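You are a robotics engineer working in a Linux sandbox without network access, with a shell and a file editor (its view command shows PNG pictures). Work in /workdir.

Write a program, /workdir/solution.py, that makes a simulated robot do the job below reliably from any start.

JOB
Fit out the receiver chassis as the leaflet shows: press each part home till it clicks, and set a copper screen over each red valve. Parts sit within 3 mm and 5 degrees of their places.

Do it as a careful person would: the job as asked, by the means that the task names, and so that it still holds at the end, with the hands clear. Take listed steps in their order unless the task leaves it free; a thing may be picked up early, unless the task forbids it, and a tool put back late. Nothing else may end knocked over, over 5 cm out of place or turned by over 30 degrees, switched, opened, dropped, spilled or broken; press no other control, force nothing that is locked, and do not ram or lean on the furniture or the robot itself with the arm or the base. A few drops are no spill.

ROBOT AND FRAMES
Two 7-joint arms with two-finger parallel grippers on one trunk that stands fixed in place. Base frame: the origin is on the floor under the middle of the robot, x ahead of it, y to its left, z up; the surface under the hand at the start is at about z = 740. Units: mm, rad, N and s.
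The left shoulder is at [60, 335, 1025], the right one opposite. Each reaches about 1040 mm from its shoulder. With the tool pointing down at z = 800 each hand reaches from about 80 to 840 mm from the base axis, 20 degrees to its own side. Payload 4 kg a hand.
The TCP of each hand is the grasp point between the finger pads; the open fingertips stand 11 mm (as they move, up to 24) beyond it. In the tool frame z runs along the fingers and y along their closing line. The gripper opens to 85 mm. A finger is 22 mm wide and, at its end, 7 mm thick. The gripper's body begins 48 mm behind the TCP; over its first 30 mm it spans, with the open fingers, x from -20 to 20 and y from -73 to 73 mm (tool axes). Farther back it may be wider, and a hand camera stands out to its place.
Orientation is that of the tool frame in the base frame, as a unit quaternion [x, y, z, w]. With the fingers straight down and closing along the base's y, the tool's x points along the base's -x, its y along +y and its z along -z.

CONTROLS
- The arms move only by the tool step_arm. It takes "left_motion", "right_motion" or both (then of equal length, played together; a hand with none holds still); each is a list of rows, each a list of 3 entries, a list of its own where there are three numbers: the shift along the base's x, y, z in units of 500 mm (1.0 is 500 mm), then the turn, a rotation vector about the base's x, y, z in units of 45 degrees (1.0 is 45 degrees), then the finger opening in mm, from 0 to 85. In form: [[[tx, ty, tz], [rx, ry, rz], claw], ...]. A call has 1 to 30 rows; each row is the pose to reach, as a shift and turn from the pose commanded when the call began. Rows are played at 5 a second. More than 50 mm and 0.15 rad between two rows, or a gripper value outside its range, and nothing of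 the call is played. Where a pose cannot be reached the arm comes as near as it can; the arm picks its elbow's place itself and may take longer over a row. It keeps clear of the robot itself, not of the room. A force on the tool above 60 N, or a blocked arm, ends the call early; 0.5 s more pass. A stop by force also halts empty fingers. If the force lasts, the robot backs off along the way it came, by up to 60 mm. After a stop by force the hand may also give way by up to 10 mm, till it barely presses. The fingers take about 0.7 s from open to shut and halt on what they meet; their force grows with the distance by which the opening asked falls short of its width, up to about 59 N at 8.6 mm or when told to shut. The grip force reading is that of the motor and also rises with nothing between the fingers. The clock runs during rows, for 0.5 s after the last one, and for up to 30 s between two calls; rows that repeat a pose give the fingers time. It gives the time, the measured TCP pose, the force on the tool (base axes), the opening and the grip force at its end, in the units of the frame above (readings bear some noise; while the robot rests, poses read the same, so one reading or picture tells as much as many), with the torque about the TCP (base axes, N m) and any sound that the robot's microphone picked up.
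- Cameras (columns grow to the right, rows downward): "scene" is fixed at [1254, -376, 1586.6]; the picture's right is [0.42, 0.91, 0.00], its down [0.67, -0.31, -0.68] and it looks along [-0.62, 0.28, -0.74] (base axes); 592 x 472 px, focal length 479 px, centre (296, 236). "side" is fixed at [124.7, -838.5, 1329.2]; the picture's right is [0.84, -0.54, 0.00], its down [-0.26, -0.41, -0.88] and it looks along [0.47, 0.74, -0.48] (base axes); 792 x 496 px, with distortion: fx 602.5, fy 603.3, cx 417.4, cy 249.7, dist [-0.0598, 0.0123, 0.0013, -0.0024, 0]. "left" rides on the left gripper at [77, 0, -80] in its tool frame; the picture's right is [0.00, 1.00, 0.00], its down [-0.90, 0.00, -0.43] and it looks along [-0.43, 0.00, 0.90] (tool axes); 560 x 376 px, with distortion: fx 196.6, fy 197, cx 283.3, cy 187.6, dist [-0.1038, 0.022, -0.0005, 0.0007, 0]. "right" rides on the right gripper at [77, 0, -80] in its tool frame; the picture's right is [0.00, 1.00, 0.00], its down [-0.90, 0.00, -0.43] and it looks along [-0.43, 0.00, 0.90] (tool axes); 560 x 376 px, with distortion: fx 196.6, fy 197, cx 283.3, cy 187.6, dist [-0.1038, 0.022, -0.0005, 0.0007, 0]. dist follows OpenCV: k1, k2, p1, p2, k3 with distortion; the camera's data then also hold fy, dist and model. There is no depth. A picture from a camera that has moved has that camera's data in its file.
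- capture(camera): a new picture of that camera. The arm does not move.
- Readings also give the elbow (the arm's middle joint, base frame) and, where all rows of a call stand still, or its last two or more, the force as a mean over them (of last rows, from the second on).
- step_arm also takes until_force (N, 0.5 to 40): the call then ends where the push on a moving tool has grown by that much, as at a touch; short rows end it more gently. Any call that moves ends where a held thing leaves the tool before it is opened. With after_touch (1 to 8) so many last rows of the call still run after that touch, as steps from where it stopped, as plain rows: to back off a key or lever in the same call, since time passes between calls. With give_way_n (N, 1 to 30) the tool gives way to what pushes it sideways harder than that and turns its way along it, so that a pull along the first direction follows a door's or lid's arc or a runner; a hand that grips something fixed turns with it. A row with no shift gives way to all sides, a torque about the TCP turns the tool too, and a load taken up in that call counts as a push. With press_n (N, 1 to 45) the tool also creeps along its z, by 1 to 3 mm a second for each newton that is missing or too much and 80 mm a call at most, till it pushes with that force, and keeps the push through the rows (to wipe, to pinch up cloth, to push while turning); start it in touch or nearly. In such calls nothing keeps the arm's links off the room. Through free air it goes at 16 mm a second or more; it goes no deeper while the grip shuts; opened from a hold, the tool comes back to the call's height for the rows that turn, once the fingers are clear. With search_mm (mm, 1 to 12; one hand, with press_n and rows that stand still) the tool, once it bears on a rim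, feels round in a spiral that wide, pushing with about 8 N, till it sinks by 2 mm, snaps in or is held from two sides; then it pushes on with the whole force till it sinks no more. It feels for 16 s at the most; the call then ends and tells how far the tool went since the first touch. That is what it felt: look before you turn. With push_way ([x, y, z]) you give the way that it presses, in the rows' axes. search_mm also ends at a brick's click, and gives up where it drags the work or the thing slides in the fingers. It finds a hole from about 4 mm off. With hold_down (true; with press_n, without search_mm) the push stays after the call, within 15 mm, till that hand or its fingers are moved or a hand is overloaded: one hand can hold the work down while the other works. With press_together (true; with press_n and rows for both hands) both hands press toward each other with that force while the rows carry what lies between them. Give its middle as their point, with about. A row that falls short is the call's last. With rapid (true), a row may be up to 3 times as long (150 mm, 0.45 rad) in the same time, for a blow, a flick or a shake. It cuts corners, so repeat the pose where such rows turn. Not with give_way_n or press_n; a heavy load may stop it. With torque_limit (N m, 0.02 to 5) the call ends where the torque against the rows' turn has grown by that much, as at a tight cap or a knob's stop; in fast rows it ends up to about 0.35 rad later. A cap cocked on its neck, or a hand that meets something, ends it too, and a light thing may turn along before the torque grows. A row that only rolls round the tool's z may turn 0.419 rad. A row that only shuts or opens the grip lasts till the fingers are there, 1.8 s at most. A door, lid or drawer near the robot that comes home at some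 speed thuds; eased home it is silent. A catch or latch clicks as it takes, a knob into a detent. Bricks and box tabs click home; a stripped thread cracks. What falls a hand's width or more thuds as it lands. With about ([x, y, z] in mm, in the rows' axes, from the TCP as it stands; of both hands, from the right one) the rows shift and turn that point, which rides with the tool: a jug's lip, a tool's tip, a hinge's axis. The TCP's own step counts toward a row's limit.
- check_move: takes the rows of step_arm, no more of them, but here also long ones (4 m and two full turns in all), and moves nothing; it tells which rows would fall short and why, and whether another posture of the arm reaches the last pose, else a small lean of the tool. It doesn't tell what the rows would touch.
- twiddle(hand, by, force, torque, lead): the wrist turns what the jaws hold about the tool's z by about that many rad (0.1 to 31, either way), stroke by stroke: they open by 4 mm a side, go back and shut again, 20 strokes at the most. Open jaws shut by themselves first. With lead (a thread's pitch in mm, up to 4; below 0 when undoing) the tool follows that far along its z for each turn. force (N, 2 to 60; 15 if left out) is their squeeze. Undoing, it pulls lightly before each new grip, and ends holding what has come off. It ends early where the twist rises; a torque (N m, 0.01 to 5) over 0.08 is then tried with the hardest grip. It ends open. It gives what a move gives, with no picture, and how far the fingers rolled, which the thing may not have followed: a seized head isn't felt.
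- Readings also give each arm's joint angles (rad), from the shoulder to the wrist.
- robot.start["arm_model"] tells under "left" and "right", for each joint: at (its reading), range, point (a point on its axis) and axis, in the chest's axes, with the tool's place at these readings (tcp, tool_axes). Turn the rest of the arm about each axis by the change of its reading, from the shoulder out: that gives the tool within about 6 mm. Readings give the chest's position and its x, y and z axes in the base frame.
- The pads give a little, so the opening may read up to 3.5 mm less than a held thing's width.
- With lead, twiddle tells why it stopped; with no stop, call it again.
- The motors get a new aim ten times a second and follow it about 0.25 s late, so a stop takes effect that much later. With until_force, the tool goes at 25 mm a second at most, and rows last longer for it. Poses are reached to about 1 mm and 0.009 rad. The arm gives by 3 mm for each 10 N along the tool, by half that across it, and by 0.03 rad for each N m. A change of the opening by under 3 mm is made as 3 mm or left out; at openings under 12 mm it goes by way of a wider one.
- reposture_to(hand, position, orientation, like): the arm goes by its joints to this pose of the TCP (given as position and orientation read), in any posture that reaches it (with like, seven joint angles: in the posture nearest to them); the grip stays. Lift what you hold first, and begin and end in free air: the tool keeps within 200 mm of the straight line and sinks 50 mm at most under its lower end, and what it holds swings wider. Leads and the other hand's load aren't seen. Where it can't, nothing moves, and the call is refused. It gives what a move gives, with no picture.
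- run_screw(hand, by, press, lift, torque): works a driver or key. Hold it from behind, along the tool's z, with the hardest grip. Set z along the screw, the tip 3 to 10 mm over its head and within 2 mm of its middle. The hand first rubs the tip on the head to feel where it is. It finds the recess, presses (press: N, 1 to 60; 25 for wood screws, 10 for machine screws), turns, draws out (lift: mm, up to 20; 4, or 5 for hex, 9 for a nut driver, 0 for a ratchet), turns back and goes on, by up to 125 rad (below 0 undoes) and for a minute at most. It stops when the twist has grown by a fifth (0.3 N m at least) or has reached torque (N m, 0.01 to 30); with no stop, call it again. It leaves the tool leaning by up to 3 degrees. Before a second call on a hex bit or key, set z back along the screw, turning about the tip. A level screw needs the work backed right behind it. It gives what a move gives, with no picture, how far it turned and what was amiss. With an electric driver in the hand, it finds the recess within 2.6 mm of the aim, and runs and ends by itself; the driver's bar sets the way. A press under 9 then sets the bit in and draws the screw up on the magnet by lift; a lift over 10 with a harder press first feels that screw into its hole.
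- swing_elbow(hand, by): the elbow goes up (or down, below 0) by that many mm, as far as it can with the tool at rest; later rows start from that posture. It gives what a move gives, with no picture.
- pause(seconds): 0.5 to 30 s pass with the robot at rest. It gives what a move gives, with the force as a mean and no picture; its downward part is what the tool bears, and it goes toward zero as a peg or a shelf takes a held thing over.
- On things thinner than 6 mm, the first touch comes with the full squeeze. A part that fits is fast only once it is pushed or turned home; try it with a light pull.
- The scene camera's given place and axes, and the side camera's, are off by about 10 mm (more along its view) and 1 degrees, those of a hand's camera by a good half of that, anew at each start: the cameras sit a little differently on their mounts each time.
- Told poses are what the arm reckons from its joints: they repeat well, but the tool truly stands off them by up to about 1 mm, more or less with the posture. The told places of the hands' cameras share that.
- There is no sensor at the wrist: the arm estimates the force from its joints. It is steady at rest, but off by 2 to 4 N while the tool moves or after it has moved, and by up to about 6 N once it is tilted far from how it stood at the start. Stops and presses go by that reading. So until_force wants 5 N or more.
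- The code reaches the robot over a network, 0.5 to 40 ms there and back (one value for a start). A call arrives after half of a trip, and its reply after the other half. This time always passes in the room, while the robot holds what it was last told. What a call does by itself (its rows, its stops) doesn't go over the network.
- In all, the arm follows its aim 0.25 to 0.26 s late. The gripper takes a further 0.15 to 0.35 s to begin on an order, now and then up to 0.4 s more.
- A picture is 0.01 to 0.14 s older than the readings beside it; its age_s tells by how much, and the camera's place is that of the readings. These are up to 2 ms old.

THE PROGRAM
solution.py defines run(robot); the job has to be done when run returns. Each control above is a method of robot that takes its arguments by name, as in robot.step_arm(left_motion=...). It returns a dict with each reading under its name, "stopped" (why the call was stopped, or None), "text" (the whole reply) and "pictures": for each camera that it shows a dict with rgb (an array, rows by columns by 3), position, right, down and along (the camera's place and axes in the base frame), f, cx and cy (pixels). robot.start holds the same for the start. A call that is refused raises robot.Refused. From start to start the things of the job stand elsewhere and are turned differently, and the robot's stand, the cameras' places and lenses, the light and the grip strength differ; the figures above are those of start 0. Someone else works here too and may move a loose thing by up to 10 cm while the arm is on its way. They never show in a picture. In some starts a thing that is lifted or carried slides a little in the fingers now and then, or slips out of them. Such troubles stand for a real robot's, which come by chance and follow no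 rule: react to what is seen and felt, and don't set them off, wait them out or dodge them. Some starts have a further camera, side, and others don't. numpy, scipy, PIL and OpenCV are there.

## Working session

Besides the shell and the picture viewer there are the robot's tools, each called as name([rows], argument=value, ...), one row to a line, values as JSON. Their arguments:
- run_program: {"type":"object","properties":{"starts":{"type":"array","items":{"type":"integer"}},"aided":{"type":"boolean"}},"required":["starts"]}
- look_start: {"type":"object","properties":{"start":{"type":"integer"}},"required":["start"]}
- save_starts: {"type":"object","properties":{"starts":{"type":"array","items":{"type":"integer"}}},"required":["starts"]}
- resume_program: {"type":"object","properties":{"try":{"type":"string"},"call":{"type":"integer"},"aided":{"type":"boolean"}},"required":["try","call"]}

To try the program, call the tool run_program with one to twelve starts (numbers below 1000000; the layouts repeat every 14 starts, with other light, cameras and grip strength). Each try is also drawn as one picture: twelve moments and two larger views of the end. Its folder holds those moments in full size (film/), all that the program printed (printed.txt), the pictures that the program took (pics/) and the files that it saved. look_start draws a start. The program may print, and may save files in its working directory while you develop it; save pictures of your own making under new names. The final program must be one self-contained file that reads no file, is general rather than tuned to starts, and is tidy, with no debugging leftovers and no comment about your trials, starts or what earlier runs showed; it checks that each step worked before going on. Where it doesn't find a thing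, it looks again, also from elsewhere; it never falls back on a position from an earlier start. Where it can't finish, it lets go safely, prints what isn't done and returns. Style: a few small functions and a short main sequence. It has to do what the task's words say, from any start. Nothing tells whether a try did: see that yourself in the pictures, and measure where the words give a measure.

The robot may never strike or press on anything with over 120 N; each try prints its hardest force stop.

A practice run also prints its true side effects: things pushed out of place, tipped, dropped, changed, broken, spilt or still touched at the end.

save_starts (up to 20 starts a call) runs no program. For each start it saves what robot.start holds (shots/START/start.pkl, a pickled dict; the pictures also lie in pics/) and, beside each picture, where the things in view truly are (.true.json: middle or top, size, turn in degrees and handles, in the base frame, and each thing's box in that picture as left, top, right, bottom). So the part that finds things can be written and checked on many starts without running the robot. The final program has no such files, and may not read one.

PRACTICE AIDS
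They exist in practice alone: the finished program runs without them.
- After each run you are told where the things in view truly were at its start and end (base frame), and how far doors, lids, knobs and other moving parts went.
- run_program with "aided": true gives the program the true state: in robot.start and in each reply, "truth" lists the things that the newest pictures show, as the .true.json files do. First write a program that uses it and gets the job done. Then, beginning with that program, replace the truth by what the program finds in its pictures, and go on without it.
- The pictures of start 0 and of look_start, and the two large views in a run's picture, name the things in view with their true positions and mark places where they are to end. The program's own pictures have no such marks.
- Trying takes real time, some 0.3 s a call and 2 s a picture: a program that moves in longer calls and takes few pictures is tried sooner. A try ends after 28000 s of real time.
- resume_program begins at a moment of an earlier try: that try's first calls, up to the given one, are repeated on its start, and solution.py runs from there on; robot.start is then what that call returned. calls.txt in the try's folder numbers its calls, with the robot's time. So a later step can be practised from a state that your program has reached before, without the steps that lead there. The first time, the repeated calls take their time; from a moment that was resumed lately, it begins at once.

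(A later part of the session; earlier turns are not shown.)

```bash
cd /workdir && cat src/d_*.py src/e_*.py src/f_*.py src/g_*.py
```

```text
from c_chassis import *
from x_dev import note, keep, truth_of

# ---------------------------------------------------------------------- arms

CUBE = grid([-1, 1], [-1, 1], [-1, 1])
WRIST_BALLS = np.array([[0, 0, -100, 37], [0, 0, -135, 40], [0, 0, -170, 40], [0, 0, -205, 40], [0, 0, -240, 42],
                        [0, 0, -275, 48], [0, 0, -310, 50], [84, 0, -97, 23], [52, 0, -118, 16], [-42, 0, -105, 20],
                        [57, -38, -157, 20], [57, 0, -157, 20], [57, 38, -157, 20]], float)


def fingertip(opening):
    """How far the fingertips stand beyond the TCP."""
    return np.sqrt(57.5 ** 2 - (opening / 2 - 5.5) ** 2) - 32.8


def gripper_links(opening):
    """The palm and the links of both fingers, each as rows of balls (x, y, z, radius) in the tool frame."""
    y, z = opening / 2, fingertip(opening)
    pad = np.r_[grid([-10.5, 0, 10.5], [y + 0.5, y + 6.5], [z - 0.5], [0.5]),
                grid([-7.5, 0, 7.5], [y + 3.5], z - np.array([5, 12, 20, 30]), [3.5])]
    knuckle, pin = grid([-13, 0, 13], [y + 7.5], [z - 44.5], [7]), grid([-6, 6], [y + 25.5], [z - 51], [8])
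    back = np.r_[grid([-5, 5], [y + 9], z - np.array([11, 21, 31]), [4]), grid([-5, 5], [y + 16], [z - 40], [8]), pin]
    outer = np.r_[pin, grid([0], [40 + 0.25 * opening], [-58], [13]), grid([0], [49 + 0.13 * opening], [-80], [14])]
    inner = np.r_[knuckle, grid([-11, 11], [y / 2 + 10], [z / 2 - 62], [9])]
    fingers = [link * [1, side, 1, 1] for link in (pad, back, outer, inner) for side in (1, -1)]
    return fingers + [grid([-6, 6], [-22, 0, 22], [-68], [21])]


def gripper_balls(opening):
    return np.vstack(gripper_links(opening) + [WRIST_BALLS])


class Arm:
    """One arm with its latest readings, its commanded pose and its camera."""

    def __init__(self, robot, hand):
        self.robot, self.hand, self.clicked = robot, hand, False
        self.correction, self.mounts, self.wood = np.eye(4), [], None
        self.read(robot.start)
        self.aim, self.claw = self.pose, min(float(self.width), 85.)
        self.mount = inv(self.pose) @ View(robot.start['pictures'][hand]).told

    def read(self, reply):
        def value(name):
            return np.array(reply[f'{self.hand}_{name}'], float)
        self.pose = pose(value('position'), Rotation.from_quat(value('orientation')).as_matrix())
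        self.joints, self.force, self.width = value('joint angles'), value('wrist_force'), value('grip_width')
        self.stopped = reply['stopped']
        self.clicked |= 'snap' in str(reply.get('heard'))

    @property
    def loaded(self):
        return self.width > self.claw + 3

    def give(self, force):
        """How far a force on the tool pushes it off its aim."""
        out = level(heading(self.pose[:3, 3] - shoulder(self.hand)))
        return force * [0.6, 0.6, 0.52] + 0.16 * (out * force[2] + UP * (out @ force))

    def move(self, goal=None, claw=None, step=45., rest=0, **options):
        """A straight move; False if it was stopped."""
        goal = self.aim if goal is None else goal
        self.claw = self.claw if claw is None else float(claw)
        shift = goal[:3, 3] - self.aim[:3, 3]
        twist = Rotation.from_matrix(goal[:3, :3] @ self.aim[:3, :3].T).as_rotvec()
        count = int(max(min(norm(shift) / step, 29 - rest), norm(shift) / 48, norm(twist) / 0.14)) + 1
        shares = np.minimum(np.arange(1, count + rest + 1) / count, 1)
        rows = [[list(s * shift / 500), list(s * twist * 4 / np.pi), self.claw] for s in shares]
        self.read(self.robot.step_arm(**{self.hand + '_motion': rows}, **options))
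        self.aim = self.pose if self.stopped else pose(-self.give(self.force)) @ self.pose if 'press_n' in options else goal
        return not self.stopped

    def swing(self, joints, goal=None, splits=4):
        """A move along the straight line in joint space, in short legs; False if it was stopped or refused."""
        path = forward(self.hand, np.linspace(self.joints, joints, 9))
        goal, tcp = path[-1] if goal is None else goal, path[:, :3, 3]
        far = (np.abs(joints - self.joints) * [1, 1, 1, 1, 0.7, 0.7, 0.2]).max()
        bow, sag = norm(tcp - np.linspace(tcp[0], tcp[-1], 9)).max(), tcp[[0, -1], 2].min() - tcp[:, 2].min()
        if splits == 0 or (far < 1.1 and bow < 110 and sag < 30):
            try:
                self.read(self.robot.reposture_to(hand=self.hand, position=list(goal[:3, 3]), like=list(joints),
                                                  orientation=list(Rotation.from_matrix(goal[:3, :3]).as_quat())))
                self.aim = self.pose if self.stopped else goal
                return not self.stopped
            except self.robot.Refused:
                if splits == 0 or far < 0.3:
                    return False
        return self.swing((self.joints + joints) / 2, None, splits - 1) and self.swing(joints, goal, splits - 1)

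    def look(self):
        """A picture of the hand's camera."""
        view = View(self.robot.capture(camera=self.hand)['pictures'][self.hand], self.correction)
        self.mounts.append(inv(self.pose) @ view.told)
        self.mount = np.median(self.mounts, 0)
        view.hand, view.opening, view.tool = self.hand, float(self.width), view.told @ inv(self.mount)
        return mask_gripper(view)


def mask_gripper(view):
    view.clear[:] = 1
    for link in gripper_links(view.opening):
        corners = (link[:, None, :3] + link[:, None, 3:] * CUBE * 0.75).reshape(-1, 3)
        view.cover(view.clear, apply(view.tool, corners), 0, rim=2)
    return view
from d_arm import *

# ------------------------------------------------------ obstacles and travel
# An obstacle is an upright prism: x, y, yaw, half length, half width, corner radius, top, slope of the top.

SWIVELS = np.array([-0.3, 0.1, 0.5, 0.9, 1.3])
LONGEST_REACH = 726.


def prism(T, x, y, top, half=(0, 0), radius=0., slope=0.):
    """An obstacle given in the level frame T."""
    at = point(T, [x, y, top])
    return [at[0], at[1], heading(T[:3, 0]), *half, radius, at[2], slope]


def distances(points, prisms):
    """Signed distance from each point to each prism."""
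    x, y, yaw, half_x, half_y, radius, top, slope = np.asarray(prisms, np.float32).T
    px, py, pz = np.moveaxis(np.asarray(points, np.float32)[..., None, :], -1, 0)
    u, v = (px - x) * np.cos(yaw) + (py - y) * np.sin(yaw), (py - y) * np.cos(yaw) - (px - x) * np.sin(yaw)
    a, b = np.abs(u) - half_x, np.abs(v) - half_y
    beside = np.sqrt(np.maximum(a, 0) ** 2 + np.maximum(b, 0) ** 2) + np.minimum(np.maximum(a, b), 0) - radius
    above = (pz - top - slope * np.clip(u, -half_x, half_x)) / np.sqrt(1 + slope ** 2)
    return np.sqrt(np.maximum(beside, 0) ** 2 + np.maximum(above, 0) ** 2) + np.minimum(np.maximum(beside, above), 0)


def gaps_to(T, balls, prisms, enough=40.):
    """For each prism, its least gap to the balls as each of the poses T carries them."""
    centres = apply(T.reshape(-1, 4, 4), balls[:, :3])
    gaps = np.full((len(prisms), len(centres)), enough)
    for gap, obstacle in zip(gaps, np.asarray(prisms)):
        extent = np.hypot(obstacle[3], obstacle[4]) + obstacle[5] + enough + balls[:, 3]
        near = ((centres[..., 2] < obstacle[6] + abs(obstacle[7]) * obstacle[3] + enough + balls[:, 3])
                & (np.abs(centres[..., 0] - obstacle[0]) < extent) & (np.abs(centres[..., 1] - obstacle[1]) < extent))
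        rows, columns = np.nonzero(near)
        np.minimum.at(gap, rows, distances(centres[rows, columns], [obstacle])[:, 0] - balls[columns, 3])
    return gaps.reshape((len(prisms),) + T.shape[:-2])


def clearance(T, balls, prisms, enough=40.):
    return gaps_to(T, balls, prisms, enough).min(0)


def postures(hand, T, lift=0.):
    """Joint angles for each pose and swivel that serve up to lift mm higher, and their cost (inf: none)."""
    T = T[..., None, :, :]
    low, high = inverse(hand, T, SWIVELS), inverse(hand, raised(T, lift), SWIVELS)
    reach = np.maximum(*[norm(point(P, [0, 0, -HAND]) - shoulder(hand)) for P in (T, raised(T, lift))])
    room = np.minimum(joint_room(low), joint_room(high))
    cost = (np.maximum(0.45 - room, 0) * 6 + np.maximum(reach - 705, 0) * 0.05 + np.abs(SWIVELS - 0.5) * 0.4)
    return high, np.where((room > 0.17) & (reach < LONGEST_REACH) & (np.abs(high - low).max(-1) < 0.9), cost, np.inf)


def route_is_free(hand, route, balls, prisms):
    """Whether the hand keeps well clear of all things, or at least gains room as it leaves the ends of the route."""
    path = np.vstack([np.linspace(a, b, 40) for a, b in zip(route, route[1:])])
    tools = forward(hand, path)
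    gaps, tcp = gaps_to(tools, balls, prisms), tools[:, :3, 3]
    needed = np.min([gaps[:, [k]] - 2 + 0.1 * np.maximum(norm(tcp - tcp[k]) - 40, 0) for k in (0, -1)], 0)
    return joint_room(path[1:]).min() > min(0, joint_room(path[0])) and (gaps > np.minimum(needed, 20)).all()


def routes(start, end):
    """Ways through joint space, the lowest first."""
    yield [start, end]
    for lift in (0.08, 0.16, 0.28, 0.45):
        for fold in (0., 0.5):
            up = np.array([0, -lift - fold / 2, 0, fold, 0, 0, 0])
            yield [start, (start + end) / 2 + up, end]
            yield [start, start + up, end + up, end]


def travel(arm, choices, balls, prisms):
    """Takes the hand through free air to the first choice (tool pose, joints) that it can get to; False if to none."""
    for goal, joints in choices:
        route = next((route for route in routes(arm.joints, polish(arm.hand, goal, joints))
                      if route_is_free(arm.hand, route, balls, prisms)), None)
        if route is None:
            note('  no route', goal[:3, 3])  # dev
            continue
        arm.stopped = None
        if all(arm.swing(via) for via in route[1:-1]) and arm.swing(route[-1], goal):
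            return True
        if arm.stopped:
            break
    return False


def easiest(tools, joints, cost):
    """The choices of tool pose and joints that cost least."""
    return [(tools[k], joints[k, s]) for k, s in zip(*np.unravel_index(np.argsort(cost, None)[:5], cost.shape)) if cost[k, s] < np.inf]


def go_look(arm, spot, distance, prisms, yaw=None):
    """A picture of a spot from as steeply above as the arm can get; None if it cannot get near."""
    outward = heading(spot - shoulder(arm.hand))
    roll, lean, side = grid(np.radians([-50, -25, 0, 25, 50]) if yaw is None else [yaw], np.radians(np.arange(0, 50, 8)),
                            np.radians([0, -60, 60])).T
    along = level(outward + side) * np.sin(lean)[:, None] - UP * np.cos(lean)[:, None]
    cameras = pose(spot - distance * along, axes(along, level(outward + roll - np.pi / 2)))
    tools = cameras @ inv(arm.mount)
    balls = gripper_balls(arm.claw)
    joints, cost = postures(arm.hand, tools)
    cost = cost + 0.5 * np.abs(joints - arm.joints).max(-1) + 4 * lean[:, None]
    cost[clearance(tools, balls, prisms) < 15] = np.inf
    return arm.look() if travel(arm, easiest(tools, joints, cost), balls, prisms) else None


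def rest_pose(hand):
    return pose([300, 480 * SIDE[hand], 1040], axes([0.35, 0.2 * SIDE[hand], -1], [1, 0, 0]))


def park(arm, prisms):
    goal = rest_pose(arm.hand)
    if norm(arm.pose[:3, 3] - goal[:3, 3]) < 20:
        return True
    tools = goal @ pose(R=turn_z(np.radians([0, 60, -60, 110, -110])))
    joints, cost = postures(arm.hand, tools)
    return travel(arm, easiest(tools, joints, cost + np.abs(joints - arm.joints).max(-1)), gripper_balls(arm.claw), prisms)
from e_motion import *

# ------------------------------------------------------------------- colours
# Features: log red/green, log blue/green and log brightness, each relative to the table's wood.
# A row holds a colour's three means, three spreads and three correlations.

COLOURS = {
    'wood':   [-0.01, 0.03, 0.02, 0.03, 0.06, 0.17, -0.66, -0.28, -0.04],
    'tray':   [-0.09, 0.10, 0.20, 0.03, 0.03, 0.17, -0.49, -0.40, 0.25],
    'paint':  [-0.37, 0.44, -0.11, 0.04, 0.03, 0.23, -0.54, -0.05, 0.06],
    'black':  [-0.15, 0.27, -0.92, 0.09, 0.15, 0.35, -0.89, -0.54, 0.39],
    'brown':  [0.07, 0.16, -0.82, 0.11, 0.14, 0.39, -0.74, -0.79, 0.83],
    'red':    [0.81, 0.29, -0.48, 0.15, 0.12, 0.28, -0.25, -0.39, 0.71],
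    'green':  [-0.88, -0.08, -0.47, 0.08, 0.09, 0.24, 0.22, -0.03, 0.66],
    'blue':   [-0.62, 0.92, -0.32, 0.06, 0.05, 0.23, -0.72, 0.02, -0.02],
    'yellow': [-0.06, -0.65, 0.06, 0.04, 0.22, 0.22, -0.69, -0.52, 0.32],
    'gold':   [0.01, -0.64, -0.13, 0.06, 0.13, 0.26, -0.83, -0.69, 0.54],
    'brass':  [0.01, -0.42, -0.24, 0.08, 0.18, 0.34, -0.80, -0.66, 0.55],
    'copper': [0.46, -0.39, -0.65, 0.13, 0.20, 0.34, -0.60, -0.65, 0.21],
    'orange': [0.35, -0.67, -0.12, 0.06, 0.32, 0.19, -0.81, -0.69, 0.50],
    'white':  [-0.23, 0.35, 0.40, 0.04, 0.05, 0.22, -0.70, -0.43, 0.34],
    'glass':  [-0.19, 0.33, -0.14, 0.05, 0.06, 0.20, -0.78, 0.13, -0.20],
    'metal':  [-0.22, 0.37, 0.15, 0.04, 0.05, 0.42, -0.60, -0.65, 0.65],
}
COLOUR_INDEX = {name: k for k, name in enumerate(list(COLOURS) + ['any'])}
ANY = COLOUR_INDEX['any']


def features(rgb):
    logs = np.log(rgb + np.float32(6))
    return np.stack([logs[..., 0] - logs[..., 1], logs[..., 2] - logs[..., 1], np.log(rgb.mean(-1, dtype=np.float32) + 6)], -1)


def wood_tone(views, chassis):
    """The features of the bare table in one camera's pictures."""
    spots = apply(chassis, grid(np.arange(-200, 300, 15), np.arange(-640, 641, 15), [TABLE - CHASSIS_TOP]))
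    tones = np.vstack([features(view.rgb[tuple(view.project(spots[view.shows(spots)]).round().astype(int).T[::-1])])
                       for view in views])
    tones = tones[tones[:, 0] - tones[:, 1] > 0.3]
    return np.median(tones[tones[:, 0] > np.median(tones[:, 0])], 0)


def classify(view, wood):
    """Gives the view, for each colour, the chance (0 to 255) that a pixel has it."""
    tones = features(cv2.GaussianBlur(np.float32(view.rgb), (0, 0), 0.6)).reshape(-1, 3) - wood.astype(np.float32)
    odds = np.full((len(COLOUR_INDEX), len(tones)), 0.3, np.float32)
    for k, (*mean, a, b, c, ab, ac, bc) in enumerate(COLOURS.values()):
        root = np.linalg.cholesky(np.outer([a, b, c], [a, b, c]) * [[1, ab, ac], [ab, 1, bc], [ac, bc, 1]])
        off = (tones - np.float32(mean)) @ np.float32(inv(root).T)
        odds[k] = 1 / np.linalg.det(root) / (1 + np.einsum('ij,ij->i', off, off) / 9) ** 6
    rivalry = np.float32([1 if name in ('wood', 'tray', 'paint', 'any') else 0.15 for name in COLOUR_INDEX])
    rivals = rivalry @ odds
    view.chances = np.array([np.uint8(255 * own / (rivals + (1 - weight) * own)).reshape(view.clear.shape)
                             for own, weight in zip(odds, rivalry)])
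    view.wood = wood  # dev
    return view
from f_colours import *

# --------------------------------------------------------------------- parts
# A part's frame: origin in the middle of its lower end, z along it toward its top.

RANDOM = np.random.default_rng(0)


class Kind:
    """Shape and colours of a kind of part; a row of the profile is height, radius and the colour up to there."""

    def __init__(self, name, profile, square=False):
        self.name, self.square = name, square
        rows, colours = [(0., 0.)], []
        for height, radius, colour in profile:
            count = int(np.hypot(height - rows[-1][0], radius - rows[-1][1]) / 5) + 1
            rows += list(np.linspace(rows[-1], (height, radius), count + 1)[1:])
            colours += [COLOUR_INDEX[colour]] * count
        self.heights, self.radii = np.array(rows).T
        self.length, self.radius = self.heights.max(), self.radii.max()
        self.middle = UP * self.length / 2
        circle = level(np.arange(24) * np.pi / 12)
        stretch = np.where(square & (self.radii[:, None] > 7), np.abs(circle).max(-1), 1)
        corners = (self.radii[:, None] / stretch)[..., None] * circle + self.heights[:, None, None] * UP
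        a, b = corners, np.roll(corners, -1, 1)
        self.hull = corners[np.isin(self.heights, [row[0] for row in profile] + [self.heights[len(rows) // 2]]), ::3].reshape(-1, 3)
        self.centres = (a[:-1] + a[1:] + b[:-1] + b[1:]).reshape(-1, 3) / 4
        self.areas = np.cross(b[:-1] - a[1:], b[1:] - a[:-1]).reshape(-1, 3) / 2
        self.colours = np.repeat(colours, 24)
        faces = np.arange(len(self.colours)).reshape(-1, 24)
        self.edge_faces = np.r_[np.c_[faces[:-1].ravel(), faces[1:].ravel()], np.c_[faces.ravel(), np.roll(faces, 1, 1).ravel()]]
        self.edge_ends = np.stack([np.r_[a[1:-1], a[:-1]].reshape(-1, 3), np.r_[b[1:-1], a[1:]].reshape(-1, 3)], 1)
        wide = self.heights[self.radii > 0.93 * self.radius]
        self.grip_zone = np.arange(wide.min(), wide.max() + 1)
        chance = norm(self.areas) * (self.colours != ANY) * np.where(square & (self.areas[:, 2] > 0), 3, 1)
        self.sample = np.searchsorted(np.cumsum(chance), (np.arange(160) + RANDOM.random(160)) / 160 * chance.sum())
        self.main = np.bincount(self.colours[self.sample]).argmax()

    def lowest(self, T):
        """Height of the lowest point of parts in the poses T."""
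        spread = np.abs(T[..., 2, :2]).sum(-1) if self.square else norm(T[..., 2, :2])
        return T[..., 2, 3] + (T[..., 2, 2, None] * self.heights - spread[..., None] * self.radii).min(-1)

    def telling(self, normals):
        """Which faces show the part's own colours; the can's metal does so only where it faces up."""
        return (normals[..., 2] > 0.6) | (not self.square)

    def holds(self, points, margin=0.):
        """Which points, given in the part's frame, lie inside it."""
        radial = np.abs(points[..., :2]).max(-1) if self.square else norm(points[..., :2])
        steps = np.maximum.accumulate(self.heights)
        return radial < np.interp(np.clip(points[..., 2], margin, None), steps, self.radii, 0, 0) - margin


def valve(name, length, colour):
    return Kind(name, [(0, 13, 'black'), (23, 13, 'black'), (31, 15.5, colour), (length - 17, 15.5, colour),
                       (length - 6, 11.7, colour), (length - 1.2, 5.2, colour), (length, 0, colour)])


def coil(name, colour):
    return Kind(name, [(0, 13, 'black'), (16.5, 13, 'black'), (16.5, 15, colour), (68, 15, colour), (68, 0, 'any')])


def knob(name, radius, colour):
    return Kind(name, [(0, radius, colour), (16, radius, colour), (20, 0.83 * radius, colour), (22, 0.465 * radius, colour),
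                       (22, 0, 'brass')])


RED, GOLD, CLEAR = valve('red valve', 84, 'red'), valve('gold valve', 78, 'gold'), valve('clear valve', 92, 'glass')
BLUE, GREEN = coil('blue coil', 'blue'), coil('green coil', 'green')
LARGE_KNOB, SMALL_KNOB = knob('large knob', 21, 'brown'), knob('small knob', 14, 'black')
CAPACITOR = Kind('capacitor', [(0, 15, 'yellow'), (61.5, 15, 'yellow'), (61.5, 0, 'yellow')])
CAN = Kind('square can', [(0, 16, 'metal'), (66, 16, 'metal'), (66, 5.5, 'metal'), (66.5, 3, 'black'), (66.5, 0, 'brass')], square=True)
SCREEN = Kind('copper screen', [(0, 21, 'copper'), (74, 21, 'copper'), (74, 0, 'copper')])
LAMP = Kind('lamp', [(0, 5.2, 'brass'), (14, 5.2, 'brass'), (14, 8, 'orange'), (26, 8, 'orange'), (29.8, 6.9, 'orange'),
                     (32.6, 4, 'orange'), (33.6, 0, 'orange')])
FUSE = Kind('fuse', [(0, 2.7, 'any'), (4, 2.7, 'any'), (16, 2.7, 'white'), (16, 9, 'white'), (31.6, 9, 'white'), (31.6, 0, 'white')])
KINDS = [RED, GREEN, BLUE, CAPACITOR, GOLD, SCREEN, CAN, CLEAR, LARGE_KNOB, SMALL_KNOB, LAMP, FUSE]


def agreement(kind, poses, views):
    """For each pose, the picture area that has the part's colours there, and all the area that can be seen."""
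    k = kind.sample
    centres = apply(poses, kind.centres[k])
    normals = unit(kind.areas[k]) @ np.swapaxes(poses[..., :3, :3], -1, -2)
    matching = seen = 1e-9
    for view in views:
        rays = view.eye - centres
        at = np.clip(view.project(centres).round().astype(int), 0, view.size - 1)
        inside = ((at > 0) & (at < view.size - 1)).all(-1) & (view.clear[at[..., 1], at[..., 0]] > 0)
        area = np.maximum((normals * rays).sum(-1), 0) / norm(rays) ** 3 * inside * kind.telling(normals)
        matching = matching + (area * view.chances[kind.colours[k], at[..., 1], at[..., 0]]).sum(-1) / 255
        seen = seen + area.sum(-1)
    return matching, seen


def evolve(score, poses, shift, swivel, rounds=7):
    """Improves poses by random steps that shrink; score may also mend the poses that it is given."""
    for k in range(rounds + 1):
        scores = score(poses)
        best = poses[np.argsort(-scores)[:10 if k < rounds / 2 else 4]]
        poses = best[np.arange(200) % len(best)]
        steps = RANDOM.normal(size=(2, 200, 3)) * 0.68 ** k * (np.arange(200) >= len(best))[:, None]
        poses = pose(poses[:, :3, 3] + steps[0] * shift, turn(steps[1] * swivel) @ poses[:, :3, :3])
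    return best[0]


def search(kind, views, spot, floor, standing):
    """Best pose of a part that lies or stands near a spot, with its lowest point between the two heights floor."""
    count, reach = (150, kind.radius / 2) if standing else (600, kind.length / 6)
    poses = pose(spot + RANDOM.normal(size=(count, 3)) * reach,
                 turn_z(RANDOM.uniform(-np.pi, np.pi, count)) @ turn_y(RANDOM.normal(0 if standing else np.pi / 2, 0.13, count)))

    def score(poses):
        lowest = kind.lowest(poses @ pose(-kind.middle))
        poses[:, 2, 3] += np.clip(lowest, *floor) - lowest
        matching, seen = agreement(kind, poses @ pose(-kind.middle), views)
        return matching - 0.25 * seen
    return evolve(score, poses, 4., np.array([0.06, 0.06, 0.2])) @ pose(-kind.middle)


def outline(kind, T, view):
    """The part's edges in a view: points, their pixels, the normals there, and the colours inside and outside."""
    eye = point(inv(T), view.eye)
    front = (((eye - kind.centres) * kind.areas).sum(-1) > 0)[kind.edge_faces]
    faces = np.where(front[:, :1], kind.edge_faces, kind.edge_faces[:, ::-1])
    colours = np.where(kind.telling(unit(kind.areas) @ T[:3, :3].T), kind.colours, ANY)[faces]
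    rim = front[:, 0] != front[:, 1]
    ends, points = kind.edge_ends, kind.edge_ends.mean(1)
    keep = np.nonzero((rim | front[:, 0] & (colours[:, 0] != colours[:, 1])) & view.shows(apply(T, points)))[0]
    rays = points[keep, None] + unit(eye - points[keep])[:, None] * np.array([3, 6, 12, 24])[:, None]
    keep = keep[~kind.holds(rays, 0.3).any(1)]
    outward = np.where(rim[:, None], unit(kind.areas[faces]).sum(1), np.diff(kind.centres[faces], axis=1)[:, 0])[keep]
    pixels, normals = view.across(apply(T, points[keep]), unit(ends[keep, 1] - ends[keep, 0]) @ T[:3, :3].T,
                                  unit(outward) @ T[:3, :3].T)
    return points[keep], pixels, normals, colours[keep, 0], np.where(rim, ANY, colours[:, 1])[keep]


def part_edges(kind, T, view, reach):
    """Edges found within reach millimetres of where the pose puts them, and how many were looked for."""
    points, pixels, normals, inner, outer = outline(kind, T, view)
    span = max(1.5, reach * view.focal[0] / norm(view.eye - point(T, kind.middle)))
    steps = np.arange(-span - 3, span + 3.1, 0.5)
    at = pixels[:, None] + steps[:, None] * normals[:, None]
    rgb = cv2.remap(view.rgb, np.float32(at), None, cv2.INTER_LINEAR) if len(at) else np.zeros(at.shape[:2] + (3,))
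    at = np.clip(at.round().astype(int), 0, view.size - 1)
    chance = sum(sign * (colour != ANY)[:, None] * view.chances[colour[:, None], at[..., 1], at[..., 0]]
                 for sign, colour in ((1, inner), (-1, outer))) / 255
    drop = np.clip(chance[:, :-12] + chance[:, 2:-10] - chance[:, 10:-2] - chance[:, 12:], 0, 1.4) / 1.4
    light = rgb / (rgb.mean((1, 2), keepdims=True) + 15)
    offset, strength = peaks(norm(light[:, 7:-5] - light[:, 5:-7]) * (0.15 + drop), steps[6:-6])
    found = (strength > 0.02) & (view.clear[at[..., 1], at[..., 0]][:, 3:-3].min(1) > 0)
    return (points[found], (pixels + offset[:, None] * normals)[found], normals[found]), np.minimum(strength[found] / 0.15, 1)


def refine(kind, T, views, prior, reaches=(4, 2.5, 1.5)):
    """Fits the part's outline to the edges in the views; prior(T) gives further misses to keep small."""
    for reach in reaches:
        sightings = [(view, *part_edges(kind, T, view, reach)) for view in views]

        def moved(x):
            return T @ pose(kind.middle) @ nudge(x) @ pose(-kind.middle)

        def misses(x):
            return np.concatenate([[]] + [edge_misses(view, moved(x), edges) * weights for view, edges, weights in sightings])
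        T = moved(solve(misses, lambda x: np.r_[prior(moved(x)), x * 0.3]))
    return T


def quality(kind, T, views):
    """0 to 1: how well the colours and the edges in the views bear out the pose."""
    matching, seen = agreement(kind, T, views)
    found = sought = 0
    for view in views:
        edges, weights = part_edges(kind, T, view, 1.5)
        scale = norm(view.eye - point(T, kind.middle)) / view.focal[0]
        found += (weights * (np.abs(edge_misses(view, T, edges)) < max(1., 0.8 / scale))).sum()
        sought += np.where(np.minimum(*outline(kind, T, view)[3:]) == ANY, 0.3, 1).sum()
    return np.sqrt(matching / seen * min(found / max(sought, 25), 1))


def print_offset(T, views):
    """How much more print a capacitor shows on its upper half than on its lower one; its bold line is near the top."""
    heights, angles = np.arange(12., 51.), np.arange(48) * np.pi / 24
    normals = level(angles) @ T[:3, :3].T
    points = apply(T, heights[:, None] * UP)[:, None] + CAPACITOR.radius * normals
    offset = 0.
    for view in views:
        rays = view.eye - points
        shown = view.shows(points).all(0) & ((unit(rays) * normals).sum(-1).min(0) > 0.35)
        light = view.lookup(view.rgb[..., 0], view.project(points[:, shown])) + 5.
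        ink = np.clip(0.85 - light / np.percentile(light, 70, 0), 0, 0.3) if shown.any() else light
        offset += (ink[-12:].sum() - ink[:12].sum()) * 100 / norm(rays).mean()
    return offset


def screw_offset(T, views):
    """How much more a lying can's upper end shows the dark ring round its screw than its lower end does."""
    circle, offset = level(np.arange(12) * np.pi / 6), 0.
    for view in views:
        for height, side in ((CAN.length, 1), (0, -1)):
            ring, face = (apply(T, radius * circle + height * UP) for radius in (4, 10))
            facing = side * unit(view.eye - ring[0]) @ T[:3, 2]
            if facing > 0.25 and view.shows(face).all():
                ring, face = (view.lookup(view.rgb[..., 0], view.project(points)) + 5. for points in (ring, face))
                offset += side * facing * (0.8 - np.percentile(ring, 30) / np.median(face))
    return offset
```

```bash
cd /workdir && cat src/h_*.py src/i_*.py
```

```text
from g_parts import *

# --------------------------------------------------------------------- scene

TRAY_TOP = 748.
TRAY_HALF = np.array([150., 110.])
TRAY_RINGS = {1: [(100, 75, 19), (100, 0, 19), (5, 75, 19), (-90, 75, 19), (5, -75, 19)],
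              -1: [(100, 0, 19), (100, -75, 19), (-89, 75, 12), (-89, -74, 10)]}
LEAFLET_HALF, LEAFLET_DEPTH, LEAFLET_SLOPE = 210., 152., 1.7
CHASSIS_BLOCKS = [((-5, 0), (100, 175), 0.), ((62, 122), (17, 38), 55.), ((62, 122), (26, 24), 50.)]
GOOD_FIT, POOR_FIT = 0.65, 0.48


class Place:
    """Where a part belongs: x and y on the chassis, the height of its seat, and its socket's height and width."""

    def __init__(self, kind, x, y, rim, width, seat=0.):
        self.kind, self.at, self.rim, self.width, self.seat = kind, (x, y), rim, width, seat


STEPS = [  # as the leaflet numbers them, from 2 to 10
    [Place(LARGE_KNOB, -67, 78, 16, 12, 3), Place(SMALL_KNOB, -67, 10, 16, 12, 3), Place(SMALL_KNOB, -67, -46.2, 16, 12, 3)],
    [Place(FUSE, -67, -150, 14, 18), Place(LAMP, -67, -100, 10, 21)],
    [Place(CAPACITOR, 65, -30, 8, 37), Place(CAPACITOR, 65, -90, 8, 37)],
    [Place(CAN, 0, 30, 6.3, 50), Place(CAN, 0, -90, 6.3, 50)],
    [Place(BLUE, -67, 150, 9, 36), Place(GREEN, 0, 150, 9, 36)],
    [Place(RED, 0, 90, 9, 36), Place(RED, 0, -30, 9, 36)],
    [Place(SCREEN, 0, 90, 9, 36), Place(SCREEN, 0, -30, 9, 36)],
    [Place(GOLD, 0, -150, 9, 36)],
    [Place(CLEAR, 65, 30, 9, 36), Place(CLEAR, 65, -150, 9, 36)]]
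PLACES = sum(STEPS, [])
UPRIGHT_ONLY = (CAN, LARGE_KNOB, SMALL_KNOB)


class Part:
    """A part and where it was last seen."""

    def __init__(self, kind, T):
        self.kind, self.pose, self.place, self.fit = kind, T, None, 0.

    @property
    def middle(self):
        return point(self.pose, self.kind.middle)

    @property
    def corners(self):
        return apply(self.pose, self.kind.hull)

    def prism(self):
        axis, radius = self.pose[:3, 2], self.kind.radius
        upright = abs(axis[2]) > 0.97
        frame = on_table(*self.middle[:2], heading(self.pose[:3, 0] if upright and self.kind.square else axis), 0.)
        rounding = 0. if self.kind.square else radius * axis[2] ** 2
        half = np.array([self.kind.length / 2 * norm(axis[:2]) + radius * abs(axis[2]), radius])
        return prism(frame, 0, 0, self.corners[:, 2].max(), half - rounding, rounding)


def end_over_end(kind):
    return pose(2 * kind.middle, turn_y(np.pi))


def share(views, colours, points):
    """The chance that the points have one of the colours, as a mean over the views that show them."""
    total, count = 0., 1e-6
    for view in views:
        pixels, weight = view.project(points), 1e5 / norm(points - view.eye) ** 2
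        total = total + weight * sum(view.lookup(view.chances[COLOUR_INDEX[colour]], pixels) / 255 for colour in colours)
        count = count + weight * view.lookup(view.clear, pixels)
    return total / (count + 0.1)


def fit_board(views, guesses, colour, edge, outward):
    """The level pose that has the colour on the inner side of a board's edge, and wood on the outer side."""
    def score(poses):
        inner, outer = (apply(poses, np.vstack([edge + side * d * outward for d in (3, 9)])) for side in (-1, 1))
        return (share(views, [colour], inner) * share(views, ['wood'], outer)).mean(-1)
    best = evolve(score, guesses, np.array([5., 5., 0.]), 0.03 * UP, rounds=4)
    return best if score(best) > 0.1 else None


class Scene:
    """All that is known of the table."""

    def __init__(self, chassis):
        self.chassis, self.parts, self.trays, self.leaflet, self.table = chassis, [], {}, None, None
        self.busy_hand, self.setbacks, self.detours = None, 0, 0

    def uncharted(self, hand=None):
        """Obstacles to keep clear of where it is not known what stands there."""
        return self.obstacles(None, hand) + [prism(np.eye(4), 0, 0, TRAY_TOP + 90, (3000, 3000))]

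    def chart(self, views):
        """Finds the table's outline, the trays and the leaflet."""
        cells = apply(self.chassis, grid(np.arange(-400, 500, 8), np.arange(-800, 800, 8), [TABLE - CHASSIS_TOP]))
        wood = (share(views, ['wood', 'tray'], cells) > 0.6).reshape(-1, 200).astype(np.uint8)
        labels = cv2.connectedComponents(cv2.morphologyEx(wood, cv2.MORPH_OPEN, np.ones((5, 5))))[1].ravel()
        self.table = cv2.convexHull(np.float32(cells[(labels > 0) & (np.bincount(labels)[labels] > 300), :2]))
        along = np.linspace(-0.9, 0.9, 7)
        rim = np.r_[grid([-1, 1], along, [0]), grid(along, [-1, 1], [0])]
        for side in (1, -1):
            guess = self.chassis @ pose([0, 340 * side, TRAY_TOP - CHASSIS_TOP])
            near = sorted(views, key=lambda view: norm(view.eye - guess[:3, 3]))[:4]
            tray = fit_board(near, around(guess, 72, 9, np.arange(-16, 17, 4)), 'tray', rim * [*TRAY_HALF, 0], np.trunc(rim))
            if tray is not None:
                self.trays[side] = tray
        rise = unit(np.array([1, 0, LEAFLET_SLOPE]))
        rim = np.r_[grid([0], np.linspace(-0.95, 0.95, 15)), grid([20, 50, 80, 110], [-1, 1])]
        edge = rim[:, :1] * rise + rim[:, 1:] * [0, LEAFLET_HALF, 0]
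        guess = self.chassis @ pose([220, 0, TABLE - CHASSIS_TOP])
        near = sorted(views, key=lambda view: norm(view.eye - guess[:3, 3]))[:8]
        self.leaflet = fit_board(near, around(guess, 63, 9, np.arange(-16, 17, 4)), 'white', edge,
                                 np.where(rim[:, :1] > 0, rim[:, 1:] * [0, 1, 0], [-1, 0, 0]))

    def inland(self, points):
        """How far points lie within the table's outline."""
        corners = self.table[:, 0]
        sides = unit(np.roll(corners, -1, 0) - corners)
        return ((points[..., None, :2] - corners) * (sides[:, ::-1] * [-1, 1])).sum(-1).min(-1)

    def tray_edge(self, points):
        """How far points lie within a tray's outline."""
        depths = [(TRAY_HALF - np.abs(apply(inv(tray), points)[..., :2])).min(-1) for tray in self.trays.values()]
        return np.max(depths + [np.full(points.shape[:-1], -99.)], 0)

    def support(self, points):
        """Height of the table, tray or chassis under points."""
        local = apply(inv(self.chassis), points) - CHASSIS_MIDDLE
        return np.where((np.abs(local[..., :2]) < CHASSIS_HALF).all(-1), CHASSIS_TOP, np.where(self.tray_edge(points) > 0, TRAY_TOP, TABLE))

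    def floor(self, spot):
        """Lowest and highest level on which a thing can rest near a spot."""
        levels = self.support(spot + CUBE * 25)
        if self.support(spot[None]) == CHASSIS_TOP:
            return CHASSIS_TOP, CHASSIS_TOP + 9
        return levels.min(), levels[levels < CHASSIS_TOP].max(initial=TABLE)

    def uprights(self):
        """The chassis with its transformer, and the leaflet: pairs of a prism and its corners."""
        pairs = [(prism(self.chassis, *middle, top, half), apply(self.chassis, CUBE * [*half, top / 2 + 22] + [*middle, top / 2 - 22]))
                 for middle, half, top in CHASSIS_BLOCKS]
        if self.leaflet is None:
            return pairs + [(prism(self.chassis, 290, 0, 150, (150, 280), slope=1.2), np.zeros((0, 3)))]
        half = LEAFLET_DEPTH / 2
        board = grid(np.linspace(0, LEAFLET_DEPTH, 6), np.linspace(-1, 1, 9) * LEAFLET_HALF) @ [[1, 0, LEAFLET_SLOPE], [0, 1, 0]]
        return pairs + [(prism(self.leaflet, half - 4, 0, half * LEAFLET_SLOPE, (half, LEAFLET_HALF + 5), slope=LEAFLET_SLOPE),
                         apply(self.leaflet, board))]

    def fixtures(self):
        """Prisms for the table, the robot's trunk, the chassis with its sockets, the leaflet and the trays."""
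        prisms = [prism(np.eye(4), 0, 0, TABLE, (3000, 3000)), prism(np.eye(4), 0, 0, 1100, (90, 400))]
        prisms += [block for block, corners in self.uprights()]
        prisms += [prism(self.chassis, *place.at, place.rim, radius=place.width / 2) for place in PLACES]
        for side, tray in self.trays.items():
            prisms += [prism(tray, 0, 0, 0, TRAY_HALF + 1)] + [prism(tray, x, y, 8, radius=r) for x, y, r in TRAY_RINGS[side]]
        return prisms

    def obstacles(self, skip=None, hand=None):
        idle = [prism(np.eye(4), 220, -440 * SIDE[hand], 1500, radius=150)] if hand else []
        return self.fixtures() + idle + [part.prism() for part in self.parts if part is not skip]

    def loose(self):
        return [part for part in self.parts if part.place is None]

    def missing(self):
        """The kinds of the parts that have not been found, once for each."""
        needed, known = [place.kind for place in PLACES], [part.kind for part in self.parts]
        return [kind for kind in KINDS for _ in range(needed.count(kind) - known.count(kind))]

    def seat(self, place):
        return self.chassis @ pose([*place.at, place.seat])

    def bodies(self, skip=()):
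        """All that can hide a part: the prisms, and the corners of each."""
        return zip(*self.uprights(), *[(part.prism(), part.corners) for part in self.parts if part not in skip])

    def unknown(self, view):
        """The view without the floor and without all that is known."""
        labels = [apply(tray, CUBE * [9, 47, 0] - [139, 0, 0]) for tray in self.trays.values()]
        plate = [] if self.leaflet is None else [apply(self.leaflet, grid(np.linspace(5, 230, 5), np.linspace(-215, 215, 9), [3]))]
        view = view.without([*list(self.bodies())[1], *labels, *plate])
        rays = view.rays()
        hits = view.eye + rays * (TABLE - view.eye[2]) / np.minimum(rays[..., 2:], -0.01)
        view.clear &= cv2.resize(np.uint8(self.inland(hits) > 0), view.size)
        return view

    def sight(self, view, points, skip=()):
        """The view without the things that stand before any of these points."""
        rays = points[:, None] + np.arange(8, 200, 8)[:, None] * unit(view.eye - points)[:, None]
        prisms, bodies = self.bodies(skip)
        hiding = distances(rays.reshape(-1, 3), prisms).min(0) < -1
        return view.without(corners for corners, hides in zip(bodies, hiding) if hides)

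    def best_views(self, views, points, skip=()):
        """The four views that show these points best."""
        def worth(view):
            return view.shows(points).mean() ** 2 / norm(view.eye - points.mean(0))
        views = [self.sight(view, points, skip) for view in sorted(views, key=worth)[-6:]]
        return [view for view in sorted(views, key=worth)[-4:] if worth(view) > 0]

    def settle(self, kind, T, views, skip=None, trust=0.5):
        """Refines the pose of a part at rest: level on one surface, unless it is seen to be propped on something."""
        middle, down = point(T, kind.middle), np.abs(T[2, :3] * [1, 1, 1 if kind.square else 0.8]).argmax()
        floor = np.array(self.floor(middle))

        def lean(T):
            return np.delete(T[2, :3], down) if down == 2 or kind.square else T[2, 2:3]

        def near(T):
            return (point(T, kind.middle) - middle) * trust
        free = refine(kind, T, views, lambda T: np.r_[near(T), 4 * (kind.lowest(T) - np.clip(kind.lowest(T), *floor))])
        base = floor[np.abs(floor - kind.lowest(free)).argmin()]
        height = base + (kind.length / 2 if down == 2 else kind.radius)
        flat = refine(kind, free, views, lambda T: np.r_[near(T), 7 * (point(T, kind.middle)[2] - height), 1000 * lean(T)], (3, 1.5))
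        props = [each for each in self.obstacles(skip) if each[6] > base + 2]
        propped = norm(lean(free)) > 0.06 and distances(Part(kind, free).corners, props).min() < 4
        return free if propped and quality(kind, free, views) > quality(kind, flat, views) + 0.02 else flat

    def identify(self, kind, T, views, skip=None):
        """The part in this pose, settled and with its ends the right way round."""
        views = self.best_views(views, Part(kind, T).corners, [skip])
        T = self.settle(kind, T, views, skip)
        if abs(T[2, 2]) < 0.7 and kind in (BLUE, GREEN):
            flipped = self.settle(kind, T @ pose(2 * kind.grip_zone.mean() * UP, turn_y(np.pi)), views, skip)
            T = max(T, flipped, key=lambda T: quality(kind, T, views))
        tell = {CAPACITOR: print_offset, CAN: screw_offset}.get(kind) if abs(T[2, 2]) < 0.7 else None
        part = Part(kind, T @ end_over_end(kind) if tell and tell(T, views) < 0 else T)
        part.fit = quality(kind, T, views)
        return part

    def find(self, kind, views):
        """A part of this kind that is not known yet; None if none is seen."""
        unknown = [self.unknown(view) for view in views]
        xs, ys = (np.arange(low, high, 5.) for low, high in zip(self.table.min((0, 1)), self.table.max((0, 1))))
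        cells = grid(xs, ys, [0]).reshape(len(xs), len(ys), 3)
        cells[..., 2] = self.support(cells)
        valid, seeds = (self.inland(cells) > -5) & np.any([norm(cells - view.eye) < 420 for view in views], 0), []
        for standing, height in ((False, kind.radius * (1 + kind.square)), (True, kind.length * (1 if kind.square else 0.7))):
            chance = share(unknown, [list(COLOURS)[kind.main]], cells + UP * height) * valid
            chance = cv2.GaussianBlur(chance, (0, 0), kind.radius / 12)
            chance -= 0.8 * cv2.GaussianBlur(chance, (0, 0), kind.radius / 2.5)
            tops = (chance == cv2.dilate(chance, np.ones((9, 9)))) & (chance > 0.05)
            seeds += [(value, standing, cell + UP * height) for value, cell in zip(chance[tops], cells[tops])]
        best = None
        for _, standing, spot in sorted(seeds, key=lambda seed: -seed[0])[:10]:
            if best and best.fit > GOOD_FIT and norm(spot - best.middle) > kind.length:
                continue
            bare = self.best_views(unknown, spot + CUBE * [10, 10, 5])
            part = self.identify(kind, search(kind, bare, spot, self.floor(spot), standing), views)
            part.fit = min(part.fit, quality(kind, part.pose, bare) + 0.1) * (0.9 if not standing and kind in UPRIGHT_ONLY else 1)
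            if part.fit > (best.fit if best else POOR_FIT):
                best = part
        return best

    def take_stock(self, views):
        """Updates the loose parts that the views show well, and looks for the missing and the doubtful ones."""
        doubtful = []
        for part in self.loose():
            plain = self.best_views(views, part.corners, [part])
            if sum(view.shows(part.corners).mean() for view in plain if norm(view.eye - part.middle) < 330) > 1.2:
                T = self.settle(part.kind, part.pose, plain, part)
                part.pose, part.fit = T, quality(part.kind, T, plain)
                doubtful += [part] if part.fit < GOOD_FIT else []
        self.parts = [part for part in self.parts if part not in doubtful]
        for kind in self.missing():
            self.parts += filter(None, [self.find(kind, views)])
        for part in doubtful:
            if part.kind in self.missing() and part.fit > POOR_FIT and all(norm(part.middle - other.middle) > 15 for other in self.parts):
                self.parts.append(part)
from h_scene import *
from collections import namedtuple
from functools import cache

# ------------------------------------------------------------------ planning
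# A grasp is the tool's pose in the part's frame.

FINGER_GAP, BACK_OFF = 4.5, 45.
Move = namedtuple('Move', 'cost hand part start grasp width goal')


@cache
def side_grasps(kind):
    """Grasps across the part's widest stretch, their costs, and the width that the fingers meet."""
    zone, step = kind.grip_zone, 2.5 if kind.length < 40 else 5.
    angle, side, across, height = grid(np.radians(np.arange(0, 151, 15)), [-1, 1], np.arange(-7.5, 15, 2.5),
                                       np.arange(zone[0] - 5, zone[-1] + 5, step)).T
    tips = pose(np.c_[across, 0 * across, height], turn_y(np.pi - angle) @ turn_z((side > 0) * np.pi))
    x, _, z = np.moveaxis(apply(inv(tips), zone[:, None] * UP), -1, 0)
    covered = (np.abs(x) < 9) & (z < -2) & (z > -30)
    length = covered.sum(1)
    depth, off_centre = (np.where(covered, value, 0).sum(1) / np.maximum(length, 1) for value in (-z, np.abs(x)))
    cost = 2 * np.maximum(1 - length / min(22, len(zone)), 0) + np.maximum(9 - depth, 0) * 0.1 + np.maximum(off_centre - 4, 0) * 0.15
    grasps, balls = tips @ pose(-fingertip(2 * kind.radius) * UP), gripper_balls(2 * kind.radius)
    body = balls[balls[:, 2] < -25]
    x, y, z = np.moveaxis(apply(grasps, body[:, :3]), -1, 0)
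    gap = (np.max([-x - kind.radius, np.abs(y) - kind.radius, z - kind.length], 0) - body[:, 3]).min(1)
    keep = (length >= min(12, 0.45 * len(zone))) & ((angle > 0) | (side > 0)) & (gap > 0)
    return grasps[keep], cost[keep], 2 * kind.radius


@cache
def end_grasps(kind):
    """Grasps by the two ends, which only serve to lay a part elsewhere."""
    side, dip, across = grid([-1, 1], [3, 4.5, 6, 9], [-5, 0, 5]).T
    R = axes([1, 0, 0], np.outer(side, [0, 1, 0]))
    tools = pose(np.c_[dip - fingertip(min(kind.length, 80)), across, 0 * dip] + kind.middle, R)
    return tools, 3 + (9 - dip) * 0.15 + np.abs(across) * 0.1, kind.length


def rolls(kind, T):
    """The part's frame turned about its axis in the ways that make no difference to it."""
    if kind.square:
        return T @ pose(R=turn_z(np.arange(4) * np.pi / 2))
    angles = np.arange(0, 360, 15) if abs(T[2, 2]) > 0.6 else [0, -8, 8, -16, 16, -30, 30]
    return pose(T[:3, 3], axes(T[:3, 2], [1e-3, 0, -1]) @ turn_z(np.radians(angles)))


def backed(tool):
    return tool @ pose(-BACK_OFF * UP)


def hover_height(kind, T, prisms):
    """How far to lift a part so that it is clear of its neighbours."""
    prisms = np.array(prisms)
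    near = prisms[(distances(point(T, kind.middle), prisms) < kind.length / 2 + 30) & (prisms[:, 7] == 0)]
    return max(60., near[near[:, 6] < 1000, 6].max(initial=0) + 20 - kind.lowest(T))


def way_costs(hand, kind, T, grasps, width, prisms, least_gap=1.5):
    """For each grasp and each roll of a part in the pose T, how hard it is to have the hand there (inf: impossible)."""
    tools = rolls(kind, T) @ grasps[:, None]
    cost = np.full(tools.shape[:2], np.inf)
    fit = (tools[..., 2, 2] < -0.35) & (np.abs(tools[..., 2, 1]) < 0.55)
    if fit.any():
        cost[fit] = postures(hand, tools[fit], hover_height(kind, T, prisms))[1].min(1) + 3 * tools[fit, 2, 1] ** 2
    balls = gripper_balls(width + 2 * FINGER_GAP)
    balls += np.where(balls[:, 2:3] < -15, [0, 0, 0, 2], [0, 0, 0.7, 0])
    for shift in (0, BACK_OFF):
        fit = cost < np.inf
        if fit.any():
            gap = clearance(tools[fit] @ pose(-shift * UP), balls, prisms, 8.)
            cost[fit] += np.where(gap < least_gap, np.inf, np.maximum(7 - gap, 0) ** 2 * 0.06)
    return cost


def takes(hands, scene, part, family, least_gap):
    """For each hand (and each end of a screen), the more promising grasps of a family with their costs and rolls."""
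    kind, found = part.kind, []
    grasps, weakness, width = family(kind)
    for hand in hands if width + 2 * FINGER_GAP <= 85 else []:
        for T in [part.pose] + [part.pose @ end_over_end(kind)] * (kind is SCREEN):
            cost = way_costs(hand, kind, T, grasps, width, scene.obstacles(part, hand), least_gap)
            roll, cost = cost.argmin(1), cost.min(1) + weakness + RANDOM.random(len(cost)) * scene.setbacks
            order = np.argsort(cost)[:np.isfinite(cost).sum()]
            slants = grasps[order, 2, :3].round(3) @ [1, 10, 100]
            if len(order):
                k = np.concatenate([order[slants == slant][:6] for slant in set(slants)])
                found.append((cost[k], hand, rolls(kind, T)[roll[k]], grasps[k], width))
    return found


def cheapest(options, scene, part, goal):
    """The best move that begins with one of the takes and ends with the part at the goal; None if there is none."""
    moves = []
    for cost, hand, starts, grasps, width in options:
        cost = cost + way_costs(hand, part.kind, goal, grasps, width, scene.obstacles(part, hand)).min(1)
        cost += np.arccos(-grasps[:, 2, 2]) ** 2 * (goal[2, 2] > 0.9) + 0.3 * (hand != scene.busy_hand)
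        k = cost.argmin()
        moves.append(Move(cost[k], hand, part, starts[k], grasps[k], width, goal))
    return min((move for move in moves if move.cost < np.inf), key=lambda move: move.cost, default=None)


def resting_poses(hands, scene, part, toward):
    """Poses on free, flat spots from which the part is likely to be taken with ease, the best first."""
    kind, prisms, poses = part.kind, np.array(scene.obstacles(part)), []
    spots = apply(scene.chassis, grid(np.arange(-170, 260, 15), np.arange(-600, 601, 15), [0]))
    spots[:, 2] = scene.support(spots)
    room = distances(spots + 3 * UP, prisms[1:]) + 1e3 * (prisms[1:, 6] < spots[:, 2:] + 1)
    room = np.min([room.min(1), scene.inland(spots) - 10, np.abs(scene.tray_edge(spots))], 0)
    for hand in hands:
        reaches = [norm(spots[:, :2] - shoulder(each)[:2]) for each in (hand, min(hands, key=lambda h: norm(shoulder(h) - part.middle)))]
        cost = (np.abs(reaches[0] - 560) / 150 + np.maximum(reaches[1] - 640, 0) / 40 + norm(shoulder(hand) - toward) / 200
                + np.maximum(kind.length / 2 + 30 - room, 0) / 6 + norm(spots - part.middle) / 400)
        cost[(room < kind.length / 2 + 3) | (norm(spots - part.middle) < 40)] = np.inf
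        for _ in range(3):
            spot, value = spots[cost.argmin()], cost.min()
            cost[norm(spots - spot) < 80] = np.inf
            back = heading(shoulder(hand) - spot)
            turns = [turn_z(back + yaw) @ turn_y(np.pi / 2) for yaw in (0, 0.7, -0.7)] if kind not in UPRIGHT_ONLY else []
            for k, R in enumerate([turn_z(back)] * (kind not in (LAMP, FUSE)) + turns):
                T = pose(spot, R) @ pose(-kind.middle)
                poses.append((value + 0.2 * k, raised(T, spot[2] - kind.lowest(T))))
    return [T for value, T in sorted(poses, key=lambda entry: entry[0]) if value < np.inf]


def detour(hands, scene, part, goal, options):
    """A move to a resting pose from which the part can go on to the goal, if there is a goal."""
    best = None
    for T in resting_poses(hands, scene, part, part.middle if goal is None else goal[:3, 3]) if options else []:
        move = cheapest(options, scene, part, T)
        if move and goal is not None:
            here, part.pose = part.pose, T
            onward = cheapest(takes(hands, scene, part, side_grasps, 1.5), scene, part, goal)
            part.pose, move = here, move._replace(cost=max(move.cost, onward.cost if onward else 50) + 1.5)
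        if move and (best is None or move.cost < best.cost - 0.3):
            best = move
        if best and best.cost < min(option[0].min() for option in options) + 3.5:
            break
    return best


def next_move(hands, scene, parts, goal):
    """What to do next to get one of the parts to the goal: that move itself, a detour, or clearing a neighbour away."""
    for least_gap in (1.5, -1.5, -5):
        options = {part: takes(hands, scene, part, side_grasps, least_gap) for part in parts}
        moves = [cheapest(options[part], scene, part, goal) for part in parts]
        if all(move is None or move.cost > 4.5 for move in moves):
            for part in parts if scene.detours < 3 else []:
                moves.append(detour(hands, scene, part, goal, options[part] + takes(hands, scene, part, end_grasps, least_gap)))
        if not any(moves):
            for other in sorted(scene.loose(), key=lambda other: norm(other.middle - parts[0].middle))[1:3]:
                if norm(other.middle - parts[0].middle) < 90 and scene.detours < 5:
                    moves.append(detour(hands, scene, other, None, takes(hands, scene, other, side_grasps, least_gap)))
        if any(moves):
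            return min(filter(None, moves), key=lambda move: move.cost)
    return None
```

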